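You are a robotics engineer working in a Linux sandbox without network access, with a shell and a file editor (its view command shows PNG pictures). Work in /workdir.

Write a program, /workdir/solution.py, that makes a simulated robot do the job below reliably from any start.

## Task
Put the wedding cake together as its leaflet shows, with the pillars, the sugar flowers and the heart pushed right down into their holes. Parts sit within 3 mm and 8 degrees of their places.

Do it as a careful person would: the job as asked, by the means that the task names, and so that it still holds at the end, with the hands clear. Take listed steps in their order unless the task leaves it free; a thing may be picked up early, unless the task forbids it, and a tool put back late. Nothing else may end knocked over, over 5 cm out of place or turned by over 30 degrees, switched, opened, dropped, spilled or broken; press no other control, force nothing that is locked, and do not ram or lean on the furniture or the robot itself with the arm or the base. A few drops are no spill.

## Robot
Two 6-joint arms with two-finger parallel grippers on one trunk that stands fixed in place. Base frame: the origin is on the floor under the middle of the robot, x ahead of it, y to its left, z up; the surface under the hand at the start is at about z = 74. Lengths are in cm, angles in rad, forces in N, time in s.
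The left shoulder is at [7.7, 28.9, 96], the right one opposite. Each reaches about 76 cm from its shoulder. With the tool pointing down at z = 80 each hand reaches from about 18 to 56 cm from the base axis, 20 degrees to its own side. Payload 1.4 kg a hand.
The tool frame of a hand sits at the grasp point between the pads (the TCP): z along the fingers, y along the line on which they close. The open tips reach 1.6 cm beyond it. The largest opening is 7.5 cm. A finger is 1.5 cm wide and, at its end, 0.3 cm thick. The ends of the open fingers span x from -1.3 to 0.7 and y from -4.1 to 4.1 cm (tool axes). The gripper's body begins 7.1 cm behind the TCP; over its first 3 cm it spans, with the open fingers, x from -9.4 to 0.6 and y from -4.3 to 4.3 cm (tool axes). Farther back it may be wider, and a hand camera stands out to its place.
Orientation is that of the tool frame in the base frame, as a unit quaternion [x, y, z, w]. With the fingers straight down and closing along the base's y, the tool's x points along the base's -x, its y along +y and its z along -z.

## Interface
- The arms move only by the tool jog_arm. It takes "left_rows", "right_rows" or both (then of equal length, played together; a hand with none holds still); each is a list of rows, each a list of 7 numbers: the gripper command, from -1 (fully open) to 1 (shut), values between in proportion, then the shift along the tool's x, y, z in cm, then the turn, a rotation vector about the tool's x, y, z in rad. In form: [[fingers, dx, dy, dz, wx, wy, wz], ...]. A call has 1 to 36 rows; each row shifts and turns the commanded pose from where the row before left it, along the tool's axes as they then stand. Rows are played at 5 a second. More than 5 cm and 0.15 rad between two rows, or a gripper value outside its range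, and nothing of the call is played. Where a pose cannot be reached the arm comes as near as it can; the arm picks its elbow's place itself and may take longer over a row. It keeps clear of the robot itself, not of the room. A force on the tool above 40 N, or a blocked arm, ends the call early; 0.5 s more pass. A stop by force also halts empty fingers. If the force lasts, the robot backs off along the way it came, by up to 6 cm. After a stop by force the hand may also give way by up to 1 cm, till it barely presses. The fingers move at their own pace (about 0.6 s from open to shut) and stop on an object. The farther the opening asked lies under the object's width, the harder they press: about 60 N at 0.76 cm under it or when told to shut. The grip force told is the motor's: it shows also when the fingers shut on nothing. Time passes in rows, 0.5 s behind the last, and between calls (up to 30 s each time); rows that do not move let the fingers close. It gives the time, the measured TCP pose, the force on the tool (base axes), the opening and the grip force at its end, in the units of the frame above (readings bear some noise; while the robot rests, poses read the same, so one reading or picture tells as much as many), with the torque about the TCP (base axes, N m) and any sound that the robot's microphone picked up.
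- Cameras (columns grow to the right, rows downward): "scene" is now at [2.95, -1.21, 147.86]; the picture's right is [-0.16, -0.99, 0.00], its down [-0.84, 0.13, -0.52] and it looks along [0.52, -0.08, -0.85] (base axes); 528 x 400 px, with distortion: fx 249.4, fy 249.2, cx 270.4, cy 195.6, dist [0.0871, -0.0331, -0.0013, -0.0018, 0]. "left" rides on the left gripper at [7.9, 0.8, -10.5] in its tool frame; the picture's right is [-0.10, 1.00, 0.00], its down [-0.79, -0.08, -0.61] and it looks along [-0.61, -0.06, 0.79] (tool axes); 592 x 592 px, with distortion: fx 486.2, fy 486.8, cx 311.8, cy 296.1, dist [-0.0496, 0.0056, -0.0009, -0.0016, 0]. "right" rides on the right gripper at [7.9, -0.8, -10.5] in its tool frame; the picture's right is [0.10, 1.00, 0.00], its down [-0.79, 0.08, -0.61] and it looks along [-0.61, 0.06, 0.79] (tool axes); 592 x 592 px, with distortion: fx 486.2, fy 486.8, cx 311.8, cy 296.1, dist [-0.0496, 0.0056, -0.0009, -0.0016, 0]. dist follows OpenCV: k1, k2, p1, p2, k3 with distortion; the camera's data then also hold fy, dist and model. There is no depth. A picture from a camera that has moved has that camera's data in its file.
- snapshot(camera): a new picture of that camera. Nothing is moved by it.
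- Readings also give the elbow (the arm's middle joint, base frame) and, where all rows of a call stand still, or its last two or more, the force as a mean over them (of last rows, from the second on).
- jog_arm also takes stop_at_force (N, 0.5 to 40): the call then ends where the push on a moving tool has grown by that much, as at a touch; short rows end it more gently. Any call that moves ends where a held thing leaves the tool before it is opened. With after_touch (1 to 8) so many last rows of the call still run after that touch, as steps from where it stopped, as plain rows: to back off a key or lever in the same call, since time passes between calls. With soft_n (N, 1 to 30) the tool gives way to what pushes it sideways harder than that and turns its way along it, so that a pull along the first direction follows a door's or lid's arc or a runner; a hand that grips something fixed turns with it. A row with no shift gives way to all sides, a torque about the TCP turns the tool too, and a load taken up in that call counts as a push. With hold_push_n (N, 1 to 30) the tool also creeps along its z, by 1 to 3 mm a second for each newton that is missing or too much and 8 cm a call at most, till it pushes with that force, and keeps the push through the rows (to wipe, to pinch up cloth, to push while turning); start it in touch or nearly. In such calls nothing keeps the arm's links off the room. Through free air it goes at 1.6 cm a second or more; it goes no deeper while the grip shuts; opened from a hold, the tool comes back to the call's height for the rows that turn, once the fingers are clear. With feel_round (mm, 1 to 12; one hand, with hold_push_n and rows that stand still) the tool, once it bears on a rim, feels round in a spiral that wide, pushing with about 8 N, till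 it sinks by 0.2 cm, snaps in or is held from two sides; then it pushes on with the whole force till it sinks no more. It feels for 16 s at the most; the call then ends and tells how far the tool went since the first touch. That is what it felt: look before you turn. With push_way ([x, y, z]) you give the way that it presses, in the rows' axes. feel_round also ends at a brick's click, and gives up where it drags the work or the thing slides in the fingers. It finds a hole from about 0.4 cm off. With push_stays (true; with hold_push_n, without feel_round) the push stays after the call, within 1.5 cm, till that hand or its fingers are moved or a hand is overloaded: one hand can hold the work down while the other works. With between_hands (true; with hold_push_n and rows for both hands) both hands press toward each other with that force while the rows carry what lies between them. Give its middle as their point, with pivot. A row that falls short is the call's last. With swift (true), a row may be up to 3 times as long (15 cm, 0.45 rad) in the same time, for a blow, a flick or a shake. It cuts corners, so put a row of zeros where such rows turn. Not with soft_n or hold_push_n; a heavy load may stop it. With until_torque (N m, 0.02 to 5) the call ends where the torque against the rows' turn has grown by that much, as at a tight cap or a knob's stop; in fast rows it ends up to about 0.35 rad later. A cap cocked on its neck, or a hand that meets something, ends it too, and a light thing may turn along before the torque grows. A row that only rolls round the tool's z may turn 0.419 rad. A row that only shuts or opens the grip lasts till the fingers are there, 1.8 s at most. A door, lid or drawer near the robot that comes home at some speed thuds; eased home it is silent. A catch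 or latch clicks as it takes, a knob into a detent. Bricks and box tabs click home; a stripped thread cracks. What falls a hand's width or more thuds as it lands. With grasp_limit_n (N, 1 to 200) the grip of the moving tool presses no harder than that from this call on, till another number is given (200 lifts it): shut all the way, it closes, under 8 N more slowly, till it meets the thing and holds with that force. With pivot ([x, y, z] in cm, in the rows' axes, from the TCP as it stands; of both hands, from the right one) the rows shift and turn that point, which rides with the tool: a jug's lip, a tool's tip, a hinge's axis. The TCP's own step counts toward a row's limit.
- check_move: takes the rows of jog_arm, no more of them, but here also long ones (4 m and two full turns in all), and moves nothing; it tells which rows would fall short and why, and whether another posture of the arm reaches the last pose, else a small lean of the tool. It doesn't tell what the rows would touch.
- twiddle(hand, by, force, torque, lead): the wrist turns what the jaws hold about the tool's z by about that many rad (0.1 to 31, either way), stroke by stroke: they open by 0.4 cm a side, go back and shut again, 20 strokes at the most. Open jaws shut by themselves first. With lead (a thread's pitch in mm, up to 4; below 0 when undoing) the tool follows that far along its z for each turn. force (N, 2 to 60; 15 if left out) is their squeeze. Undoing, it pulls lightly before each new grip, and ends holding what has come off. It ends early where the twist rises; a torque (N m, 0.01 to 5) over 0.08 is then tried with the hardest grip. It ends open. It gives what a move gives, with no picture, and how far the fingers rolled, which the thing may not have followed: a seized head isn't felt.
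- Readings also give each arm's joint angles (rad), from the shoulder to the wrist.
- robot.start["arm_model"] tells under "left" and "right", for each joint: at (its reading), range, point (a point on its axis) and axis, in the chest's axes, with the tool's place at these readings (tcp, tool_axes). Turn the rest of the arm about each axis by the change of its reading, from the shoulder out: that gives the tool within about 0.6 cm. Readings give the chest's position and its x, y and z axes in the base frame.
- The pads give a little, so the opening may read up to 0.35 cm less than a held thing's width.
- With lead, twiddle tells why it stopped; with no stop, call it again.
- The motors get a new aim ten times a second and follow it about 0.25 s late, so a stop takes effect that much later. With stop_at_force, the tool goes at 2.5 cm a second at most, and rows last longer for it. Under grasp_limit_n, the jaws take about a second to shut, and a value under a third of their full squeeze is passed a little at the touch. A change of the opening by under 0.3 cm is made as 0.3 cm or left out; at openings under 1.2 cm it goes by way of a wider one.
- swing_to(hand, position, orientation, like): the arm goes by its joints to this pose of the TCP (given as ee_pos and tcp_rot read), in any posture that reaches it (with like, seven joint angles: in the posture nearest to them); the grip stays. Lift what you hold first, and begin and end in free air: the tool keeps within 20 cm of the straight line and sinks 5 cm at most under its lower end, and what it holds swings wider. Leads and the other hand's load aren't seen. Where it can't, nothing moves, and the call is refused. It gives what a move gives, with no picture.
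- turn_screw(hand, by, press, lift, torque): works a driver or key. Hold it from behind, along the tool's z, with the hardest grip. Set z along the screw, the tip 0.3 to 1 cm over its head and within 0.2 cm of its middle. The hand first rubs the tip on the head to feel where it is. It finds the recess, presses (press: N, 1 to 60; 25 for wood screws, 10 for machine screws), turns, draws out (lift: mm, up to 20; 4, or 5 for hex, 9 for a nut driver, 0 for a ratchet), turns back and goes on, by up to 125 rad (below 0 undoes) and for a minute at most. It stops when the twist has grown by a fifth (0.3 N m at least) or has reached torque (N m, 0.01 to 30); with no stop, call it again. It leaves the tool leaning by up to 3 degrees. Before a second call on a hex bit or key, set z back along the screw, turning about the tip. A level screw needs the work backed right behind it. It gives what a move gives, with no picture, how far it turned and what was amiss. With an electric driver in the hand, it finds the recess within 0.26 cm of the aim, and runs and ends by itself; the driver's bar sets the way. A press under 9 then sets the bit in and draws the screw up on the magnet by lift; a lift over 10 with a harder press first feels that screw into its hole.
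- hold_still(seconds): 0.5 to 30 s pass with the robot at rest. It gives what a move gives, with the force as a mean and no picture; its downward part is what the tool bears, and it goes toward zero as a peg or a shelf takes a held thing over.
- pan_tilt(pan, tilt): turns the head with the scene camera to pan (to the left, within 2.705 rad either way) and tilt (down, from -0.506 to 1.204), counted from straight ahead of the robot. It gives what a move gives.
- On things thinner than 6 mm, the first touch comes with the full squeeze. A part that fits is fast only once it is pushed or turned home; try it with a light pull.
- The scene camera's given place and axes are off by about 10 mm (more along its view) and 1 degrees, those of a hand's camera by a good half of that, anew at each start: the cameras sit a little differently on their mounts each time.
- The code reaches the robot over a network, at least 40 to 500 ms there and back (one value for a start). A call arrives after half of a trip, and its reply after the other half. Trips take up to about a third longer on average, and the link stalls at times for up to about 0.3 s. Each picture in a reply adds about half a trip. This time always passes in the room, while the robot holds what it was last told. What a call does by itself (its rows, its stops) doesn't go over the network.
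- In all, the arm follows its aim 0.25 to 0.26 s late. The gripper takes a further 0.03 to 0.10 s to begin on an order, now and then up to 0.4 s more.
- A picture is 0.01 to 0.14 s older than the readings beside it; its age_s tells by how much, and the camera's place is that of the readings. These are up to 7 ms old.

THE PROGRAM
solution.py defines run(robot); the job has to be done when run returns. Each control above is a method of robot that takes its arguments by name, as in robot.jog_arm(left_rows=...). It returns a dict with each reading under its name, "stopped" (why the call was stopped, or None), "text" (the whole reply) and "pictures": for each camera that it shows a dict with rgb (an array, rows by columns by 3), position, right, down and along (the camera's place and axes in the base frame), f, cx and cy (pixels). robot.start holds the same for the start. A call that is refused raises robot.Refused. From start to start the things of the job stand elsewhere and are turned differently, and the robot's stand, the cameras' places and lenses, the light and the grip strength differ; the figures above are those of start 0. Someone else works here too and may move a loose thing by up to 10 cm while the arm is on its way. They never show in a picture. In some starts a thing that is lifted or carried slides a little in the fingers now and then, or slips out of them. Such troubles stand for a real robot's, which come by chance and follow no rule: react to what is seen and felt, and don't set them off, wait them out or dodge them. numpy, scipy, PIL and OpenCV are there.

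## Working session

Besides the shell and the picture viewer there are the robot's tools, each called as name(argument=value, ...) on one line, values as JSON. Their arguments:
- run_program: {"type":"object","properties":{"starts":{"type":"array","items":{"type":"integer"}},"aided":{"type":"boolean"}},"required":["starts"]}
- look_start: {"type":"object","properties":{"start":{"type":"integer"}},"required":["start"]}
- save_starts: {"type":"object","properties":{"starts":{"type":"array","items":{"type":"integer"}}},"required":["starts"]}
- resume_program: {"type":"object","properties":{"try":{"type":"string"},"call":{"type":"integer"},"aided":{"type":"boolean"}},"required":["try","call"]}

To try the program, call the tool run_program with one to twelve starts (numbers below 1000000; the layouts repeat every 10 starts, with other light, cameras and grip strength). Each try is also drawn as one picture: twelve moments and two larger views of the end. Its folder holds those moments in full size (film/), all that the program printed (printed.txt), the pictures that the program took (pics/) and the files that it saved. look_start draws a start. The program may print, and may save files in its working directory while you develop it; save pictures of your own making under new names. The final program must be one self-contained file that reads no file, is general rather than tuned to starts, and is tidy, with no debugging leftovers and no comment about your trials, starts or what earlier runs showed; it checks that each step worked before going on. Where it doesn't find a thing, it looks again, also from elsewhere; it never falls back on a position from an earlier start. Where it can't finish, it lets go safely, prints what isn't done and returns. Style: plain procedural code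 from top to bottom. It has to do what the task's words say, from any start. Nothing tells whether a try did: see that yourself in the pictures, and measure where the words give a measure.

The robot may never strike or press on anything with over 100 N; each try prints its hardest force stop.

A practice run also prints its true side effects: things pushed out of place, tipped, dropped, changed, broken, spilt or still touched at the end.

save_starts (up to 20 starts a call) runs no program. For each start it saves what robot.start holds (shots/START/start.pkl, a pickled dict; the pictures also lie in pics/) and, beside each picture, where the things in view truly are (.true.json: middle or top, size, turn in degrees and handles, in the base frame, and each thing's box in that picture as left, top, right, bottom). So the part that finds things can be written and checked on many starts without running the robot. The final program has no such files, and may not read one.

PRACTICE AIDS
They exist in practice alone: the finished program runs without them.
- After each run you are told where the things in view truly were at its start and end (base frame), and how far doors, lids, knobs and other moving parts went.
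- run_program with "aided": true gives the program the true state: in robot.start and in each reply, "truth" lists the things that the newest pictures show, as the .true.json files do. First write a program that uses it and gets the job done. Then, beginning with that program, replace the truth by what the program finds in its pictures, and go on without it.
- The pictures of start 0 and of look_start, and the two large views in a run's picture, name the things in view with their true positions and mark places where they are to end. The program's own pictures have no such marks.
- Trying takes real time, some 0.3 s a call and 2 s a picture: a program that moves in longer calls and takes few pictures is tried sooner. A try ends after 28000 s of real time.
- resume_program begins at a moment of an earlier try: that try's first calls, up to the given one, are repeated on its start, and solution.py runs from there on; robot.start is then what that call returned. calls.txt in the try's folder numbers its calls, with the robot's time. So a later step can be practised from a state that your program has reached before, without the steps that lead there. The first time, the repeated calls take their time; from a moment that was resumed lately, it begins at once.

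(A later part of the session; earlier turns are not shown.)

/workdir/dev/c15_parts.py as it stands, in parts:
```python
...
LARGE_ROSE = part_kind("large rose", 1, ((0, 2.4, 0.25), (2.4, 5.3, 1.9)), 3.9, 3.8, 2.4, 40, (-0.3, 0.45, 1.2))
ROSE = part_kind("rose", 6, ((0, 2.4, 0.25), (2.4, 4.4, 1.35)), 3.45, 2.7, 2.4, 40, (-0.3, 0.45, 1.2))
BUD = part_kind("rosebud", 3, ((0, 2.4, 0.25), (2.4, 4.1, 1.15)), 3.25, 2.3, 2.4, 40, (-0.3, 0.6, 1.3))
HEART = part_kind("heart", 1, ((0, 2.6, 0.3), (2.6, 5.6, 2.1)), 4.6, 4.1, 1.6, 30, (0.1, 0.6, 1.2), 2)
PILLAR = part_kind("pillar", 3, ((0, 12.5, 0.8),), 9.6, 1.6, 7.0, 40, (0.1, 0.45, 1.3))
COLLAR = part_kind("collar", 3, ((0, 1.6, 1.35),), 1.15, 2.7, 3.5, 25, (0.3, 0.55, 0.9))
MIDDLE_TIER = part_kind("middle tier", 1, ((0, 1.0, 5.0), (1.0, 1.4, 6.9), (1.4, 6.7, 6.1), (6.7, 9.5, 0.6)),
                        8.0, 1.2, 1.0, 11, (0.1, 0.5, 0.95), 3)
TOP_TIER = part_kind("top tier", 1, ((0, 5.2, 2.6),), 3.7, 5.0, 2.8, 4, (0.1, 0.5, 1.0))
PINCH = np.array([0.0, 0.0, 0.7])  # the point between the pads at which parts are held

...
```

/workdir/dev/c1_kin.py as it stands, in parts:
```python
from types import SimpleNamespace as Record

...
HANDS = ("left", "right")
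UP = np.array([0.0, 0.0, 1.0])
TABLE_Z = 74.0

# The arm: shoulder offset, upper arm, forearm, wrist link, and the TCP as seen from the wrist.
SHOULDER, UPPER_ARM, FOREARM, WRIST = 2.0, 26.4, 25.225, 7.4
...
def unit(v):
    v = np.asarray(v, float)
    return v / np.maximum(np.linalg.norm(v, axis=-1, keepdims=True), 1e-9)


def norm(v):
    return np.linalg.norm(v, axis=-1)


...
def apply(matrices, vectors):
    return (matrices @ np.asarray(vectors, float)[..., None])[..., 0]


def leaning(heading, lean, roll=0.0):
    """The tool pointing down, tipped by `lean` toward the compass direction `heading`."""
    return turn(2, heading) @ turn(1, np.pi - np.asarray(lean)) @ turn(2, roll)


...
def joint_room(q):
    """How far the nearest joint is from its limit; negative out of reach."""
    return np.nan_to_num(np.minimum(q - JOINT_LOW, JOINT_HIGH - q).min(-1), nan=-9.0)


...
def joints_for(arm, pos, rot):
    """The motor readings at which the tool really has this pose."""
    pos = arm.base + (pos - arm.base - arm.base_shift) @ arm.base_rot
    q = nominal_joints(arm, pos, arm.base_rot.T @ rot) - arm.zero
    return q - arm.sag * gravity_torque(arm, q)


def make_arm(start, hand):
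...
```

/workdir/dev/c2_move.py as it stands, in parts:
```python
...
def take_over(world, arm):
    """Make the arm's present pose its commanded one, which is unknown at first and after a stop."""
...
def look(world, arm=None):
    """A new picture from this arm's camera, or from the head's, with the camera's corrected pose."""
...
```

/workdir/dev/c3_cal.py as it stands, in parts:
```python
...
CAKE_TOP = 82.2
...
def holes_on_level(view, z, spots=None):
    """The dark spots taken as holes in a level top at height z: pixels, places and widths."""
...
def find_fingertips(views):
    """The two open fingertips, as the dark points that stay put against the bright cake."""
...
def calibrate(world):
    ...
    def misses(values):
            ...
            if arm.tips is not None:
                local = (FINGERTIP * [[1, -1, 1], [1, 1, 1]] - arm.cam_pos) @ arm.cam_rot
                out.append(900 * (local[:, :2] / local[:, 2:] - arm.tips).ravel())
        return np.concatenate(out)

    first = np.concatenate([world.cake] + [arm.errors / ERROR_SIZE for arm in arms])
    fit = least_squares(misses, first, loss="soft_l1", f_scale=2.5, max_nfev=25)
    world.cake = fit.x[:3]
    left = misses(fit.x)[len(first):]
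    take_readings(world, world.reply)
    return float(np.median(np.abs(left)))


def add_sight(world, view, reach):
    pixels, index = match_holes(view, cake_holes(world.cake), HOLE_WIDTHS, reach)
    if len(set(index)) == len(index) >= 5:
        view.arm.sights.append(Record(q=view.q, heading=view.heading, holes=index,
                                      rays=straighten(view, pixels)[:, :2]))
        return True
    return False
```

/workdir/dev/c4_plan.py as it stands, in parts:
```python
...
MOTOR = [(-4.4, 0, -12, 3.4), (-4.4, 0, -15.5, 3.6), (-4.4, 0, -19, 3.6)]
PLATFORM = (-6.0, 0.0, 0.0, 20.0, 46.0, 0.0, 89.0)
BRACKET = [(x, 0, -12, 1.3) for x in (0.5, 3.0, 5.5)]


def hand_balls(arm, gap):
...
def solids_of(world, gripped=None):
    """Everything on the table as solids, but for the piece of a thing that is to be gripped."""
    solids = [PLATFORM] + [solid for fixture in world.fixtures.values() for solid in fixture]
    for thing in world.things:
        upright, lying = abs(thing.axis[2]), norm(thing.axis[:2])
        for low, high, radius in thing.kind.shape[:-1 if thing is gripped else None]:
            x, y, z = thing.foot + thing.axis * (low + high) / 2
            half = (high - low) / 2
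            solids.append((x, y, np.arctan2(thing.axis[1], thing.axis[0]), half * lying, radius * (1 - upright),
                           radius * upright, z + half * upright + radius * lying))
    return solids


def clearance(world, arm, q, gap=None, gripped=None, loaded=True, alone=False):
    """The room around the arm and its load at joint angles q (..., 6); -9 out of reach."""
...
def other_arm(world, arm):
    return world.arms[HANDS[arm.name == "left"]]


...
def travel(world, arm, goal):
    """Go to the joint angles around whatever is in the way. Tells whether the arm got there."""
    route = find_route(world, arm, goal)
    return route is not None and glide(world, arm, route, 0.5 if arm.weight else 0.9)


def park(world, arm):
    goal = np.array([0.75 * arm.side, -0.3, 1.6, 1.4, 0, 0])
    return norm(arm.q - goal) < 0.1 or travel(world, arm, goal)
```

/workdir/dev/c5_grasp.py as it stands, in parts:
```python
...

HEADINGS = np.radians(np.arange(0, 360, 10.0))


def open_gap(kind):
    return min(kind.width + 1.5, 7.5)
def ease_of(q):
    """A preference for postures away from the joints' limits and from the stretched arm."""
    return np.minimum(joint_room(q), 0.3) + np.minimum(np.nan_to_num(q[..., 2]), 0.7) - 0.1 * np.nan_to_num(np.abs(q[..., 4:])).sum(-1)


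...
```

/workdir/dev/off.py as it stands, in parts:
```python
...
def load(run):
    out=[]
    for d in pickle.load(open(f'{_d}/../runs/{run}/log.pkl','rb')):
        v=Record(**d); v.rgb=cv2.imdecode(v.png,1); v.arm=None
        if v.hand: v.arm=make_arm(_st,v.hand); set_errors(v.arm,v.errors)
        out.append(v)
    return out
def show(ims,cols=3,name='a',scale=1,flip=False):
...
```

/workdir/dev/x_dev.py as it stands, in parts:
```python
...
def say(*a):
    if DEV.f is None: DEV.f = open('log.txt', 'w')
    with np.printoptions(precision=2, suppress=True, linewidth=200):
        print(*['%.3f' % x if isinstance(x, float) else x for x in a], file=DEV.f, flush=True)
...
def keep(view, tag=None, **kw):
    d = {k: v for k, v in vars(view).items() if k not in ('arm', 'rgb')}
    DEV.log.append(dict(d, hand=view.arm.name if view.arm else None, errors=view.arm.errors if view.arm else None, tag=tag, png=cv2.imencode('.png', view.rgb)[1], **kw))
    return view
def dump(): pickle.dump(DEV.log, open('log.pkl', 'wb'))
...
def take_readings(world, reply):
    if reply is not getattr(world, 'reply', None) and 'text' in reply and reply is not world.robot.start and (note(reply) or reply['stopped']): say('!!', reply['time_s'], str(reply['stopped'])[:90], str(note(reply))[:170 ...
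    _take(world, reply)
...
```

```bash
cd /workdir; cat dev/e17.py; echo ------; cat dev/e19.py; echo -----; grep -n "def dev_cal" -A45 dev/old/x_dev_old.py
```

```text
def sink(w, arm, point, depth, rows=3):
    start = arm.q; step = -depth / levers(arm, point)[2, 1]; e = np.eye(6)[1]
    play(w, arm, [start + e * (step * (i + 1) / rows + FRICTION[1] * np.sign(step)) for i in range(rows)] + [start + e * (step + FRICTION[1] * np.sign(step)), start + e * step])
def run(robot):
    w, L, R = restore(robot, '006_start3'); start3(w); holes = cake_holes(w.cake); name = 'middle cake tier'
    for thing, hole in zip(w.things[:3], holes[[8, 6, 7]]): thing.foot = np.array([*hole[:2], 75.2])
    thing = w.things[6]; C0 = np.array([45.5, -5, 87.7]); ax = ring(1, [60])[0]; pe = ring(1, [330])[0]
    say(travel(w, R, joints_for(R, *aim_camera(R, C0, 1.0, .8, 33, -.2))))
    for n, (a, b, yaw) in enumerate([(0, 0, 0), (0, .2, 0), (0, 0, 2.5), (.2, 0, 0), (-.2, 0, 0)]):
        t = tr(w, name)[0]; c = np.array(t['centre']); thing = make_thing(MIDDLE_TIER, c - 4.75 * UP); C = C0 + (2.3 + a) * ax + b * pe
        w.things = [x for x in w.things if x.kind is not MIDDLE_TIER]
        rot0 = leaning(np.radians(t['yaw'] + 90 - 30), .6); H = thing.foot + 8 * UP; p = H - rot0 @ PINCH; L.grip = .2
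        if n == 0: assert travel(w, L, joints_for(L, p - 5 * rot0[:, 2], rot0))
        slide(w, L, p, rot0); nudge(w, L, PINCH, H, .1); set_opening(w, L, 0, 11); L.load = Record(kind=MIDDLE_TIER, foot=(thing.foot - L.pos) @ L.rot * [1, 0, 1], axis=unit(UP @ L.rot * [1, 0, 1]))
        take_readings(w, w.robot.hold_still(seconds=1)); L.weight = 4.0; slide(w, L, p + 4 * UP, rot0, .3); state(w, L, name, L.pos, '--- lifted %s' % ((a, b, yaw),))
        T = rotation(np.cross(UP, ax) * .17)
        rot = T @ turn(2, np.radians(-90 + yaw - tr(w, name)[0]['yaw'])) @ L.rot; off = 1.86 * (T @ ax) @ rot; tip = L.load.foot + off
        if n == 0: assert travel(w, L, joints_for(L, C - rot @ tip + 3.5 * UP, rot))
        slide(w, L, C - rot @ tip + 1.5 * UP, rot, .3)
        for k in range(2):
            t = tr(w, name)[0]; tilt = np.radians(t['tilt']); T = rotation(np.cross(UP, ax) * tilt)
            tip = (np.array(t['centre']) + T @ (-4.75 * UP + 1.86 * ax) - L.pos) @ L.rot; rot = turn(2, np.radians(-90 + yaw - t['yaw'])) @ L.rot
            if abs(-90 + yaw - t['yaw']) > .7: slide(w, L, C - rot @ tip + 1 * UP, rot, .3)
            say(nudge(w, L, tip, C + [0, 0, .7], .06, .3)); state(w, L, name, L.pos, 'over')
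        keep(look(w, L), 'over'); keep(look(w, R), 'over')
        for k in range(2): sink(w, L, tip, (L.pos + L.rot @ tip - C)[2] + .5 + .5 * k); state(w, L, name, L.pos, 'down'); say('    tip', L.pos + L.rot @ tip - C)
        keep(look(w, R), 'down')
        L.weight = 0; L.load = None; p, r = L.pos, L.rot; pre = [1.0, .7, 1.3, 1, 1][n]
        q = joints_for(L, p + pre * ax, r); q = L.q + (q - joints_for(L, p, r))
        play(w, L, [q]); state(w, L, name, C, 'preload'); L.grip = 1 - 1.45 / 3.75; play(w, L, [q] * 6); state(w, L, name, C, 'caged'); keep(look(w, R), 'cage')
        take_readings(w, robot.hold_still(seconds=1.5)); state(w, L, name, C, 'caged'); keep(look(w, R), 'cage')
        slide(w, L, p - 1.0 * ax, r, .15); state(w, L, name, C, 'lowered')
        set_opening(w, L, 4.5); state(w, L, name, C, 'released'); keep(look(w, R), 'rel')
        slide(w, L, L.pos - 4 * L.rot[:, 2], rot); state(w, L, name, C, 'released')
------
def measure(w, A, B, hole, end=True):
    a, b = look(w, A), look(w, B); keep(a, 'm', hole=hole, tip=A.load.foot, axis=A.load.axis); keep(b, 'm')
    foot, axis = a.tool_pos + a.tool_rot @ A.load.foot, a.tool_rot @ A.load.axis
    ok = anchor(a, hole, .6, 1), anchor(b, hole, .6, 1)
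    la, sa = trace_stem(a, foot, axis, .25, 1.4, .7, hole); lb, sb = trace_stem(b, foot, axis, .25, 1.4, 1., hole)
    e, d = cross_lines(a, la, b, lb)
    if not end: e = e + d * ((foot - e) @ d)
    return e, d, (ok, round(float(sa), 2), round(float(sb), 2))
def run(robot):
    w, L, R = restore(robot, '006_start3'); start3(w); holes = cake_holes(w.cake); name = 'sugar rose'
    thing = w.things[11]; rng = np.random.default_rng(0)
    dev_pick(w, R, thing, .45, 5); state(w, R, name, R.pos, 'lifted')
    for hole, head in ((holes[4], .5), (holes[3], .3), (holes[5], .6)):
        rots, score = seat_postures(w, R, R.load, hole, np.array([head])); rot = rots[0]; tip = R.load.foot
        assert travel(w, R, joints_for(R, hole - rot @ tip + 3 * UP, rot)); say(watch(w, L, hole + UP, head))
        for off in (0, .1, .15, .2, .25, 0):
            ang = rng.uniform(0, 6.3); off = off * np.array([np.cos(ang), np.sin(ang), 0])
            rot = tipped_to(R.rot @ R.load.axis).T @ R.rot
            slide(w, R, hole - rot @ R.load.foot + 1.2 * UP, rot)
            for k in range(5):
                e, d, info = measure(w, R, L, hole); R.load.foot = (e - R.pos) @ R.rot; R.load.axis = d @ R.rot
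                lv = levers(R, R.load.foot)[:, 1]; goal = hole + off + lv / lv[2] * (e - hole)[2]
                say('   m', k, e - hole, 'miss', e - goal, 'axis', d, 'foot', R.load.foot, info)
                if norm(e - goal) < .06 and .7 < e[2] - hole[2] < 1.5: break
                nudge(w, R, R.load.foot, hole + off + lv / lv[2] * np.clip((e - hole)[2], .9, 1.3), .04, .25, 3)
            q0 = R.q; sink(w, R, R.load.foot, e[2] - hole[2] + .7, 4); tip = R.pos + R.rot @ R.load.foot - hole
            say('PECK off', off, 'aim', e - goal + off, round(norm(e - goal + off), 2), 'tip', tip, 'IN' if tip[2] < -.3 else 'out', (R.q - q0) * 1000, R.force); keep(look(w, R), 'down'); keep(look(w, L), 'down')
            sink(w, R, R.load.foot, tip[2] - 1.1, 3)
        slide(w, R, R.pos + 3 * UP, rot); park(w, L)
-----
30:def dev_cal(world, arm, count=12):
31-    rng = np.random.default_rng(1); C = np.array([*world.cake[:2], CAKE_TOP]); views = []; Q = []
32-    az0 = np.arctan2(*(C - arm.base)[1::-1])
33-    while len(Q) < 150:
34-        R = leaning(az0 + rng.uniform(-.9, .9), rng.uniform(-.2, .8), rng.uniform(-.8, .8))
35-        d = R @ arm.cam_rot @ unit([rng.uniform(-.1, .1), rng.uniform(-.25, -.08), 1])
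36-        cam = C - d * rng.uniform(21, 32); p = cam - R @ arm.cam_pos; q = nominal_joints(arm, p, R)
37-        if joint_room(q) < .15 or q[2] < .4 or p[2] < 91 or cam[2] < 97 or p[0] < 28 or d[2] > -.55 or (p + R @ [-9.4, 0, -7])[2] < 94: continue
38-        Q.append(q)
39-    Q = np.array(Q); ch = [0]
40-    while len(ch) < count: ch.append(int(norm(Q[:, None] - Q[ch]).min(1).argmax()))
41-    while ch:
42-        i = min(ch, key=lambda i: norm(Q[i] - arm.aim)); ch.remove(i)
43-        play(world, arm, [Q[i]]); v = look(world, arm); add_sight(world, v, 4.5); views.append(v)
44-    arm.tips = find_fingertips(views); t = time.process_time()
45-    e = calibrate(world)
46-    say('cal', arm.name, len(arm.sights), e, world.cake, 'cpu', time.process_time() - t, arm.cam_shift, np.degrees(arm.zero), arm.tips is not None)
47-def dev_cake(world):
48-    t = tr(world, 'bottom cake tier')[0]
49-    world.cake = np.array([*t['centre'][:2], np.radians(t['yaw'] + 90)]); world.cake_guess = world.cake.copy(); say('true cake', world.cake)
50-FRICTION = np.array([.005, .021, .015, .015, .016, .02])
51-def settle(world, arm, pos, rot, point=np.zeros(3), tol=.1, tries=6):
52-    goal = joints_for(arm, pos, rot)
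53-    for k in range(tries):
54-        miss = arm.pos + arm.rot @ point - pos - rot @ point
55-        say('   settle', k, miss, (goal - arm.q) * 1000)
56-        if norm(miss) < tol: break
57-        e = goal - arm.q
58-        play(world, arm, [np.where(np.abs(e) > [.002, .003, .004, .005, .005, .01], goal + np.sign(e) * FRICTION, arm.q)])
59-def sync(world, arm, q=None):
60-    q = arm.q.copy() if q is None else q; p, rot = chain(arm, q)[:2]
61-    r = world.robot.swing_to(hand=arm.name, position=list(map(float, p)), orientation=list(map(float, Rotation.from_matrix(rot).as_quat())))
62-    arm.aim = q; take_readings(world, r)
63-def restore(robot, run):
64-    w = begin(robot); a, b, w.cake = pickle.load(open('/workdir/runs/%s/cal.pkl' % run, 'rb'))
65-    set_errors(w.arms['left'], a); set_errors(w.arms['right'], b); take_readings(w, robot.start)
66-    for arm in w.arms.values(): sync(w, arm)
67-    return w, w.arms['left'], w.arms['right']
68-def dither(world, arm, pos, rot):
69-    g = joints_for(arm, pos, rot); amp = FRICTION * [2.5, 1.6, 1.7, 1.7, 1.7, 1.6]
70-    play(world, arm, [g + amp * (-1) ** i * a for i, a in enumerate(np.linspace(1.1, .5, 6))] + [g])
71-def note(world):
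72-    r = world.reply; t = r['text'].split('\n')
73-    return [x for x in t if not x.startswith(('left_', 'right_', 'chest', 'head pan', 'time_s', 'left joints', 'right joints'))], r['stopped']
74-def state(world, arm, name, near, label=''):
75-    t = tr(world, name, near); t = t[0] if t else {}
```

View /workdir/start0/pics/000_scene.png

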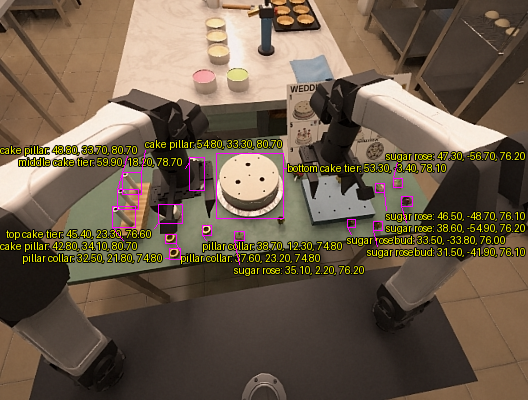

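```bash
cd /workdir; ls shots | tr '\n' ' '; ls shots/0 shots/0/pics; dev/o <<'E'
import json
for s in range(10):
    st=pickle.load(open(f'shots/{s}/start.pkl','rb'))
    print(s, 'L',st['left_ee_pos'],'R',st['right_ee_pos'], 'head',st['head pan, tilt'], 'chest', st['chest position'])
    seen={}
    for cam in ('scene','left','right'):
        f=_g.glob(f'shots/{s}/pics/*{cam}*.true.json')
        if not f: continue
        d=json.load(open(f[0]))
        L=d if isinstance(d,list) else d.get('things',d)
        for t in L:
            if t['name'] in('bottom cake tier','flower holder','pillar holder','middle cake tier','top cake tier'): seen[t['name']]=(t['centre'][:2],t.get('yaw'))
    print('   ',seen)
ims=[np.asarray(pickle.load(open(f'shots/{s}/start.pkl','rb'))['pictures']['scene']['rgb'])[40:330] for s in range(10)]
show(ims,3)
E
```

```text
0 1 10 11 12 13 14 15 16 17 18 19 2 3 4 5 6 7 8 9 shots/0:
pics
start.pkl

shots/0/pics:
000_left.json
000_left.png
000_left.true.json
000_right.json
000_right.png
000_right.true.json
000_scene.json
000_scene.png
000_scene.true.json
0 L [31.24, 11.51, 98.78] R [33.08, -21.4, 98.7] head [-0.159, 1.018] chest [-0.01, -0.0, 95.99]
    {'bottom cake tier': ([53.3, -3.4], -90.0), 'middle cake tier': ([59.9, 18.2], -178.0), 'top cake tier': ([45.4, 23.3], -170.0)}
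1 L [31.36, 24.02, 98.63] R [26.79, -6.66, 99.17] head [0.105, 1.082] chest [-0.01, 0.01, 95.98]
    {'bottom cake tier': ([45.5, 5.0], -90.0), 'middle cake tier': ([47.9, 28.4], -82.0), 'top cake tier': ([41.3, 53.0], 126.0)}
2 L [26.7, 5.64, 98.9] R [28.61, -17.04, 101.41] head [-0.117, 1.058] chest [-0.01, -0.0, 95.99]
    {'bottom cake tier': ([45.5, -5.0], -90.0), 'middle cake tier': ([54.3, 17.5], -75.0), 'top cake tier': ([39.0, 44.4], -39.0)}
3 L [30.9, 12.59, 98.75] R [26.31, -46.31, 98.38] head [-0.112, 1.066] chest [0.0, -0.0, 96.01]
    {'bottom cake tier': ([45.5, -5.0], -90.0), 'middle cake tier': ([50.0, 17.9], -71.0), 'top cake tier': ([31.9, 24.1], -147.0)}
4 L [33.28, 21.44, 98.68] R [27.69, -44.29, 98.26] head [0.026, 0.883] chest [0.01, -0.0, 95.99]
    {'bottom cake tier': ([57.5, 0.8], -92.0), 'middle cake tier': ([58.5, 23.3], 86.0), 'top cake tier': ([39.7, 8.3], 87.0)}
5 L [27.18, 2.08, 98.8] R [35.39, -24.62, 98.68] head [-0.12, 1.086] chest [-0.0, -0.0, 96.0]
    {'bottom cake tier': ([40.5, -5.0], -90.0), 'middle cake tier': ([58.8, 17.4], -6.0), 'top cake tier': ([30.5, 12.9], 71.0)}
6 L [29.25, 15.72, 98.69] R [26.24, -45.8, 98.22] head [-0.03, 1.031] chest [-0.02, -0.0, 96.0]
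    {'bottom cake tier': ([49.3, 6.1], -90.0), 'middle cake tier': ([63.0, 28.4], -179.0), 'top cake tier': ([49.8, 24.4], 62.0)}
7 L [26.98, 0.14, 98.89] R [32.66, -31.54, 98.67] head [-0.325, 0.904] chest [-0.0, 0.02, 96.0]
    {'bottom cake tier': ([50.5, -10.0], -90.0), 'middle cake tier': ([62.8, 11.7], -82.0), 'top cake tier': ([40.9, 16.7], 132.0)}
8 L [31.0, 11.63, 98.9] R [30.63, -13.15, 98.7] head [-0.017, 1.045] chest [0.0, 0.01, 96.0]
    {'bottom cake tier': ([45.5, 0.0], -90.0), 'middle cake tier': ([60.3, 20.8], 1.0), 'top cake tier': ([36.4, 37.5], -75.0)}
9 L [29.78, 14.33, 98.83] R [26.68, -46.22, 98.39] head [-0.037, 1.073] chest [0.02, 0.0, 96.01]
    {'bottom cake tier': ([45.5, 0.0], -90.0), 'middle cake tier': ([48.5, 21.1], 86.0), 'top cake tier': ([46.5, 46.3], -103.0)}
```

View /workdir/v/a.png

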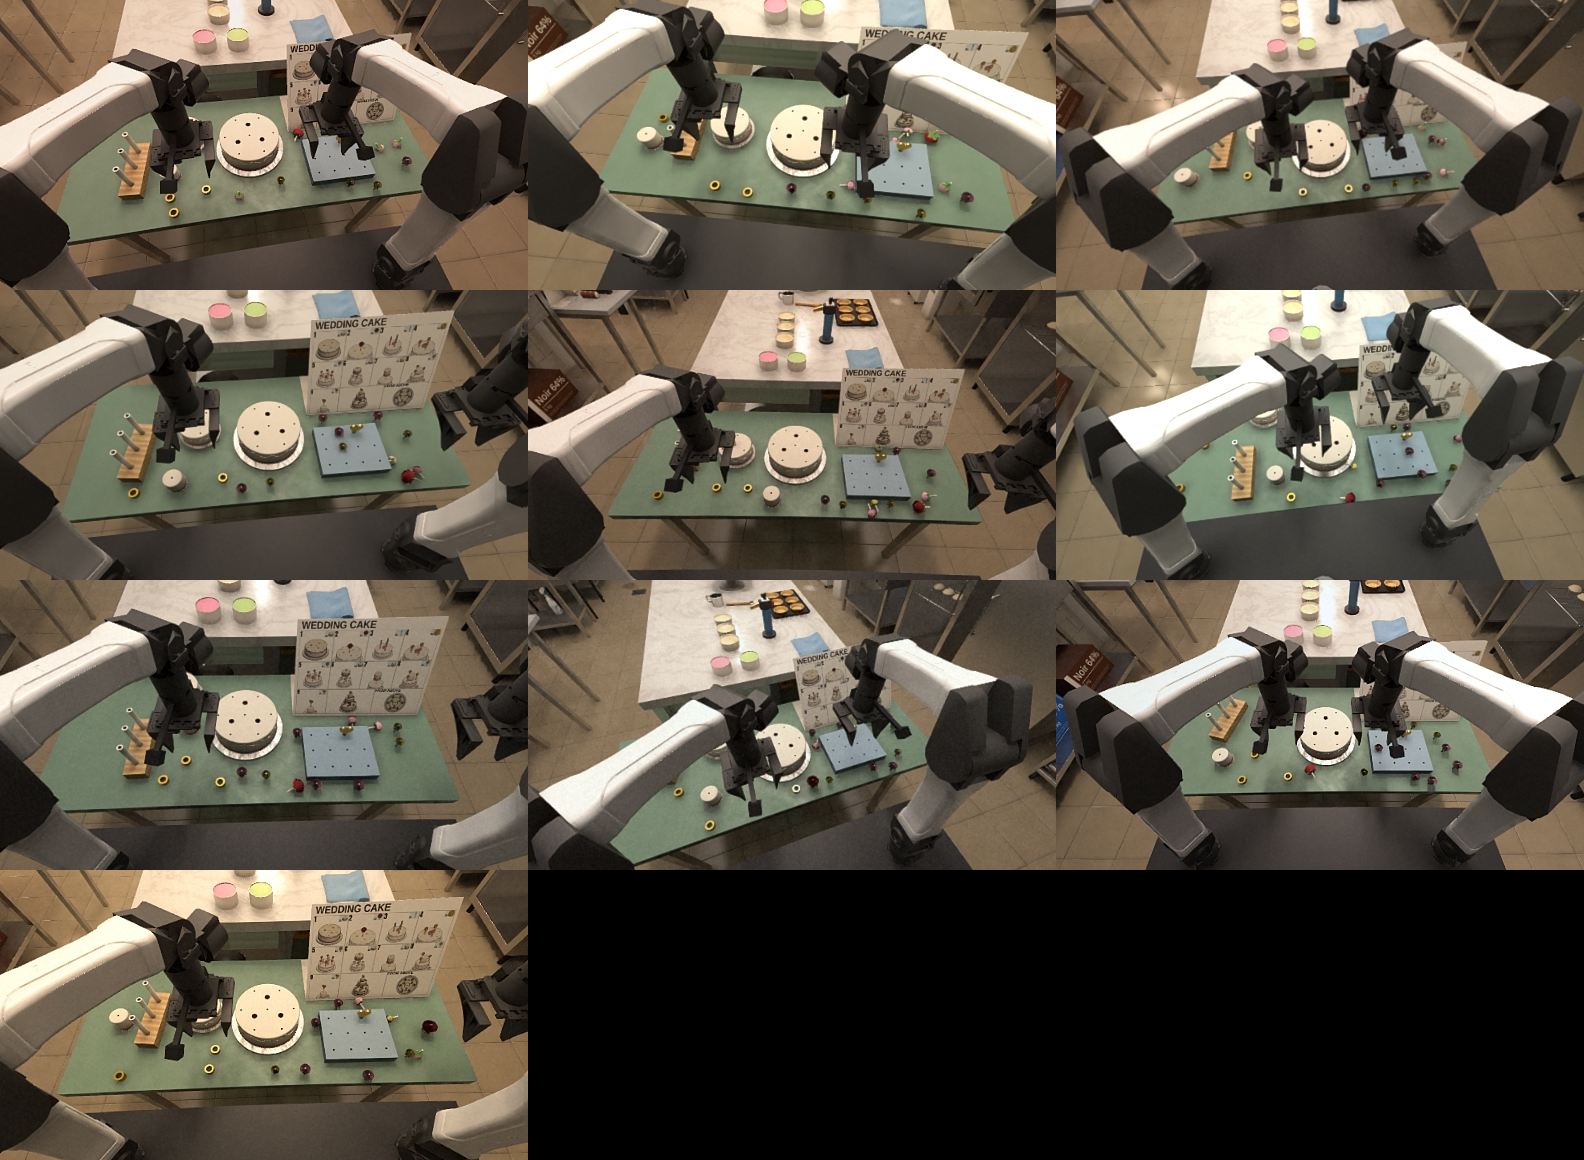

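```bash
cd /workdir; python3 - <<'E'
import re
p='dev/c4_plan.py'; s=open(p).read()
s=s.replace("PLATFORM = (-6.0, 0.0, 0.0, 20.0, 46.0, 0.0, 89.0)\n","")
s=s.replace("BRACKET = [(x, 0, -12, 1.3) for x in (0.5, 3.0, 5.5)]\n","BRACKET = [(x, 0, -12, 1.3) for x in (0.5, 3.0, 5.5)]\nBODY = [(-6, 0, 0, 20, 46, 2.5, 91.5), (6, 30, 0, 0, 0, 6.5, 102), (6, -30, 0, 0, 0, 6.5, 102)]\n")
s=s.replace("solids = [PLATFORM] + [solid","solids = BODY + [solid")
s+='''

def travel_to_best(world, arm, postures, scores):
    """Go to the best of the postures to which there is a way. Gives its number, or None."""
    scores = np.array(scores, float)
    for _ in range(4):
        if not len(scores) or scores.max() < -8:
            break
        best = scores.argmax()
        if travel(world, arm, postures[best]):
            return best
        scores[norm(postures - postures[best]) < 0.25] = -9
    return None


def viewpoints(world, arm, target, distances, row=-0.33):
    """The postures that put the target in the picture, clear of the fingers, with line of sight and distance."""
    heading, lean, distance = (a.ravel() for a in np.meshgrid(HEADINGS, np.arange(-0.45, 1.3, 0.15), distances))
    rots = leaning(heading, lean)
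    rays = rots @ arm.cam_rot @ unit([0, row, 1])
    q = joints_for(arm, target - rays * distance[:, None] - rots @ arm.cam_pos, rots)
    good = clearance(world, arm, q) > 1.8
    return q[good], rays[good], distance[good]
'''
open(p,'w').write(s)
p='dev/c5_grasp.py'; s=open(p).read()
s=s.replace("HEADINGS = np.radians(np.arange(0, 360, 10.0))\n\n\n","")
open(p,'w').write(s)
p='dev/c1_kin.py'; s=open(p).read()
s=s.replace("TABLE_Z = 74.0\n","TABLE_Z = 74.0\nHEADINGS = np.radians(np.arange(0, 360, 10.0))\n")
open(p,'w').write(s)
p='dev/c15_parts.py'; s=open(p).read()
s=s.replace("(2.4, 4.4, 1.35)), 3.45","(2.4, 4.4, 1.35)), 3.55").replace("(2.4, 4.1, 1.15)), 3.25","(2.4, 4.1, 1.15)), 3.45").replace("1.35),), 1.15, 2.7","1.35),), 1.3, 2.7").replace("8.0, 1.2, 1.0, 11","7.9, 1.2, 1.0, 11").replace("np.array([0.0, 0.0, 0.7])","np.array([-0.15, 0.0, 1.0])")
open(p,'w').write(s)
p='dev/c3_cal.py'; s=open(p).read()
s=s.replace("""    left = misses(fit.x)[len(first):]
    take_readings(world, world.reply)
    return float(np.median(np.abs(left)))
""","""    left = misses(fit.x)[len(first):]
    take_readings(world, world.reply)
    return float(np.percentile(np.abs(left), 95))
""")
open(p,'w').write(s)
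E
cat > dev/c6_start.py <<'E'


# ---------------------------------------------------------------- getting ready

def cake_in(view):
    """The bottom tier's x, y and yaw from its three pillar holes; None if the picture doesn't show them."""
    _, places, widths = holes_on_level(view, CAKE_TOP)
    for trio in combinations(places[np.abs(np.log(widths / 1.7)) < 0.35], 3):
        spokes = (trio - np.mean(trio, 0)) @ [1, 1j, 0]
        phase = np.mean(spokes ** 3) / 4.6 ** 3
        if np.abs(spokes ** 3 / 4.6 ** 3 - phase).max() < 0.45 and 0.6 < abs(phase) < 1.6:
            return np.array([*np.mean(trio, 0)[:2], np.angle(phase) / 3])
    return None


def look_down(world, arm, target, distance):
    """A picture of the target from as nearly above as the arm can take it; None if it can't get there."""
    q, rays, distances = viewpoints(world, arm, target, distance * np.array([0.85, 1.0, 1.2, 1.45]))
    score = -2 * rays[:, 2] - np.abs(np.log(distances / distance)) + ease_of(q)
    return None if travel_to_best(world, arm, q, score) is None else look(world, arm)


def search_cake(world):
    for x, y in ((48, 0), (38, 0), (58, 0), (48, 20), (48, -20), (35, 25), (35, -25), (58, 25), (58, -25)):
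        arm = world.arms[HANDS[y < 0]]
        view = look_down(world, arm, np.array([x, y, CAKE_TOP]), 38)
        cake = view and cake_in(view)
        if cake is not None:
            return cake
        park(world, arm)
    return None


def sight_cake(world, arm, count=12):
    """Take pictures of the bottom tier from postures that differ as much as they can."""
    middle, random = np.array([*world.cake[:2], CAKE_TOP]), world.random.uniform
    facing = np.arctan2(*(middle - arm.base)[1::-1])
    rots = leaning(facing + random(-0.9, 0.9, 1500), random(-0.2, 0.8, 1500), random(-0.8, 0.8, 1500))
    rays = apply(rots @ arm.cam_rot, unit(random([-0.1, -0.25, 1], [0.1, -0.08, 1], (1500, 3))))
    q = joints_for(arm, middle - rays * random(21, 33, (1500, 1)) - rots @ arm.cam_pos, rots)
    q = q[(clearance(world, arm, q) > 2) & (joint_room(q) > 0.15) & (np.nan_to_num(q[:, 2]) > 0.4) & (rays[:, 2] < -0.55)]
    chosen, views = [0] * (len(q) > 0), []
    while 0 < len(chosen) < count:
        chosen.append(norm(q[:, None] - q[chosen]).min(1).argmax())
    while chosen:
        nearest = min(chosen, key=lambda i: norm(q[i] - arm.q))
        chosen.remove(nearest)
        if travel(world, arm, q[nearest]):
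            views.append(look(world, arm))
            add_sight(world, views[-1], 4.5)
    arm.tips = find_fingertips(views) if views else None
    park(world, arm)


def get_ready(world):
    """Find the bottom tier and calibrate both arms on it. Tells whether that worked."""
    world.fixtures["unknown"] = [(45, 0, 0, 25, 70, 0, 88), (67, 0, 0, 20, 70, 0, 101)]
    for arm in world.arms.values():
        take_over(world, arm)
    for arm in world.arms.values():
        park(world, arm)
    for _ in range(3):
        world.cake = world.cake_guess = search_cake(world)
        if world.cake is None:
            continue
        world.fixtures["unknown"][1] = (world.cake[0] + 28, 0, 0, 20, 70, 0, 101)
        for arm in world.arms.values():
            arm.sights = []
            park(world, other_arm(world, arm))
            sight_cake(world, arm)
        if min(len(arm.sights) for arm in world.arms.values()) >= 8 and calibrate(world) < 5:
            return True
    return False
E
sed -i 's/^from types import SimpleNamespace as Record/from itertools import combinations\nfrom types import SimpleNamespace as Record/' dev/c1_kin.py
cat > dev/e23.py <<'E'
_cal = calibrate
def calibrate(w):
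    t = time.process_time(); e = _cal(w); say('cal', e, w.cake, w.cake_guess, [(len(a.sights), a.tips is not None) for a in w.arms.values()], 'cpu', time.process_time() - t, 't', w.reply['time_s']); return e
def run(robot):
    w = Record(robot=robot, arms={h: make_arm(robot.start, h) for h in HANDS}, things=[], fixtures={}, random=np.random.default_rng(0))
    take_readings(w, robot.start)
    ok = get_ready(w); say('ready', ok, w.reply['time_s'], time.process_time())
    pickle.dump((w.arms['left'].errors, w.arms['right'].errors, w.cake), open('cal.pkl', 'wb'))
    _snap = robot.snapshot; last = {}
    def snap(**k):
        r = _snap(**k); last['t'] = r.get('truth'); return r
    w.robot = Record(snapshot=snap, jog_arm=robot.jog_arm, swing_to=robot.swing_to, Refused=robot.Refused)
    keep(look(w), 'head', truth=last['t'])
    for arm in w.arms.values():
        for x, y in ((30, 50), (52, 50), (54, 30), (30, 30), (30, 10), (54, 10)):
            v = look_down(w, arm, np.array([x, y * arm.side, 76.]), 36)
            if v: keep(v, 'survey', truth=last['t'], target=(x, y * arm.side)); say(x, y * arm.side, v.pos, v.tool_pos)
        park(w, arm)
    say('done', w.reply['time_s'], time.process_time())
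E
./mk dev/e23.py
```

```text
(no output)
```

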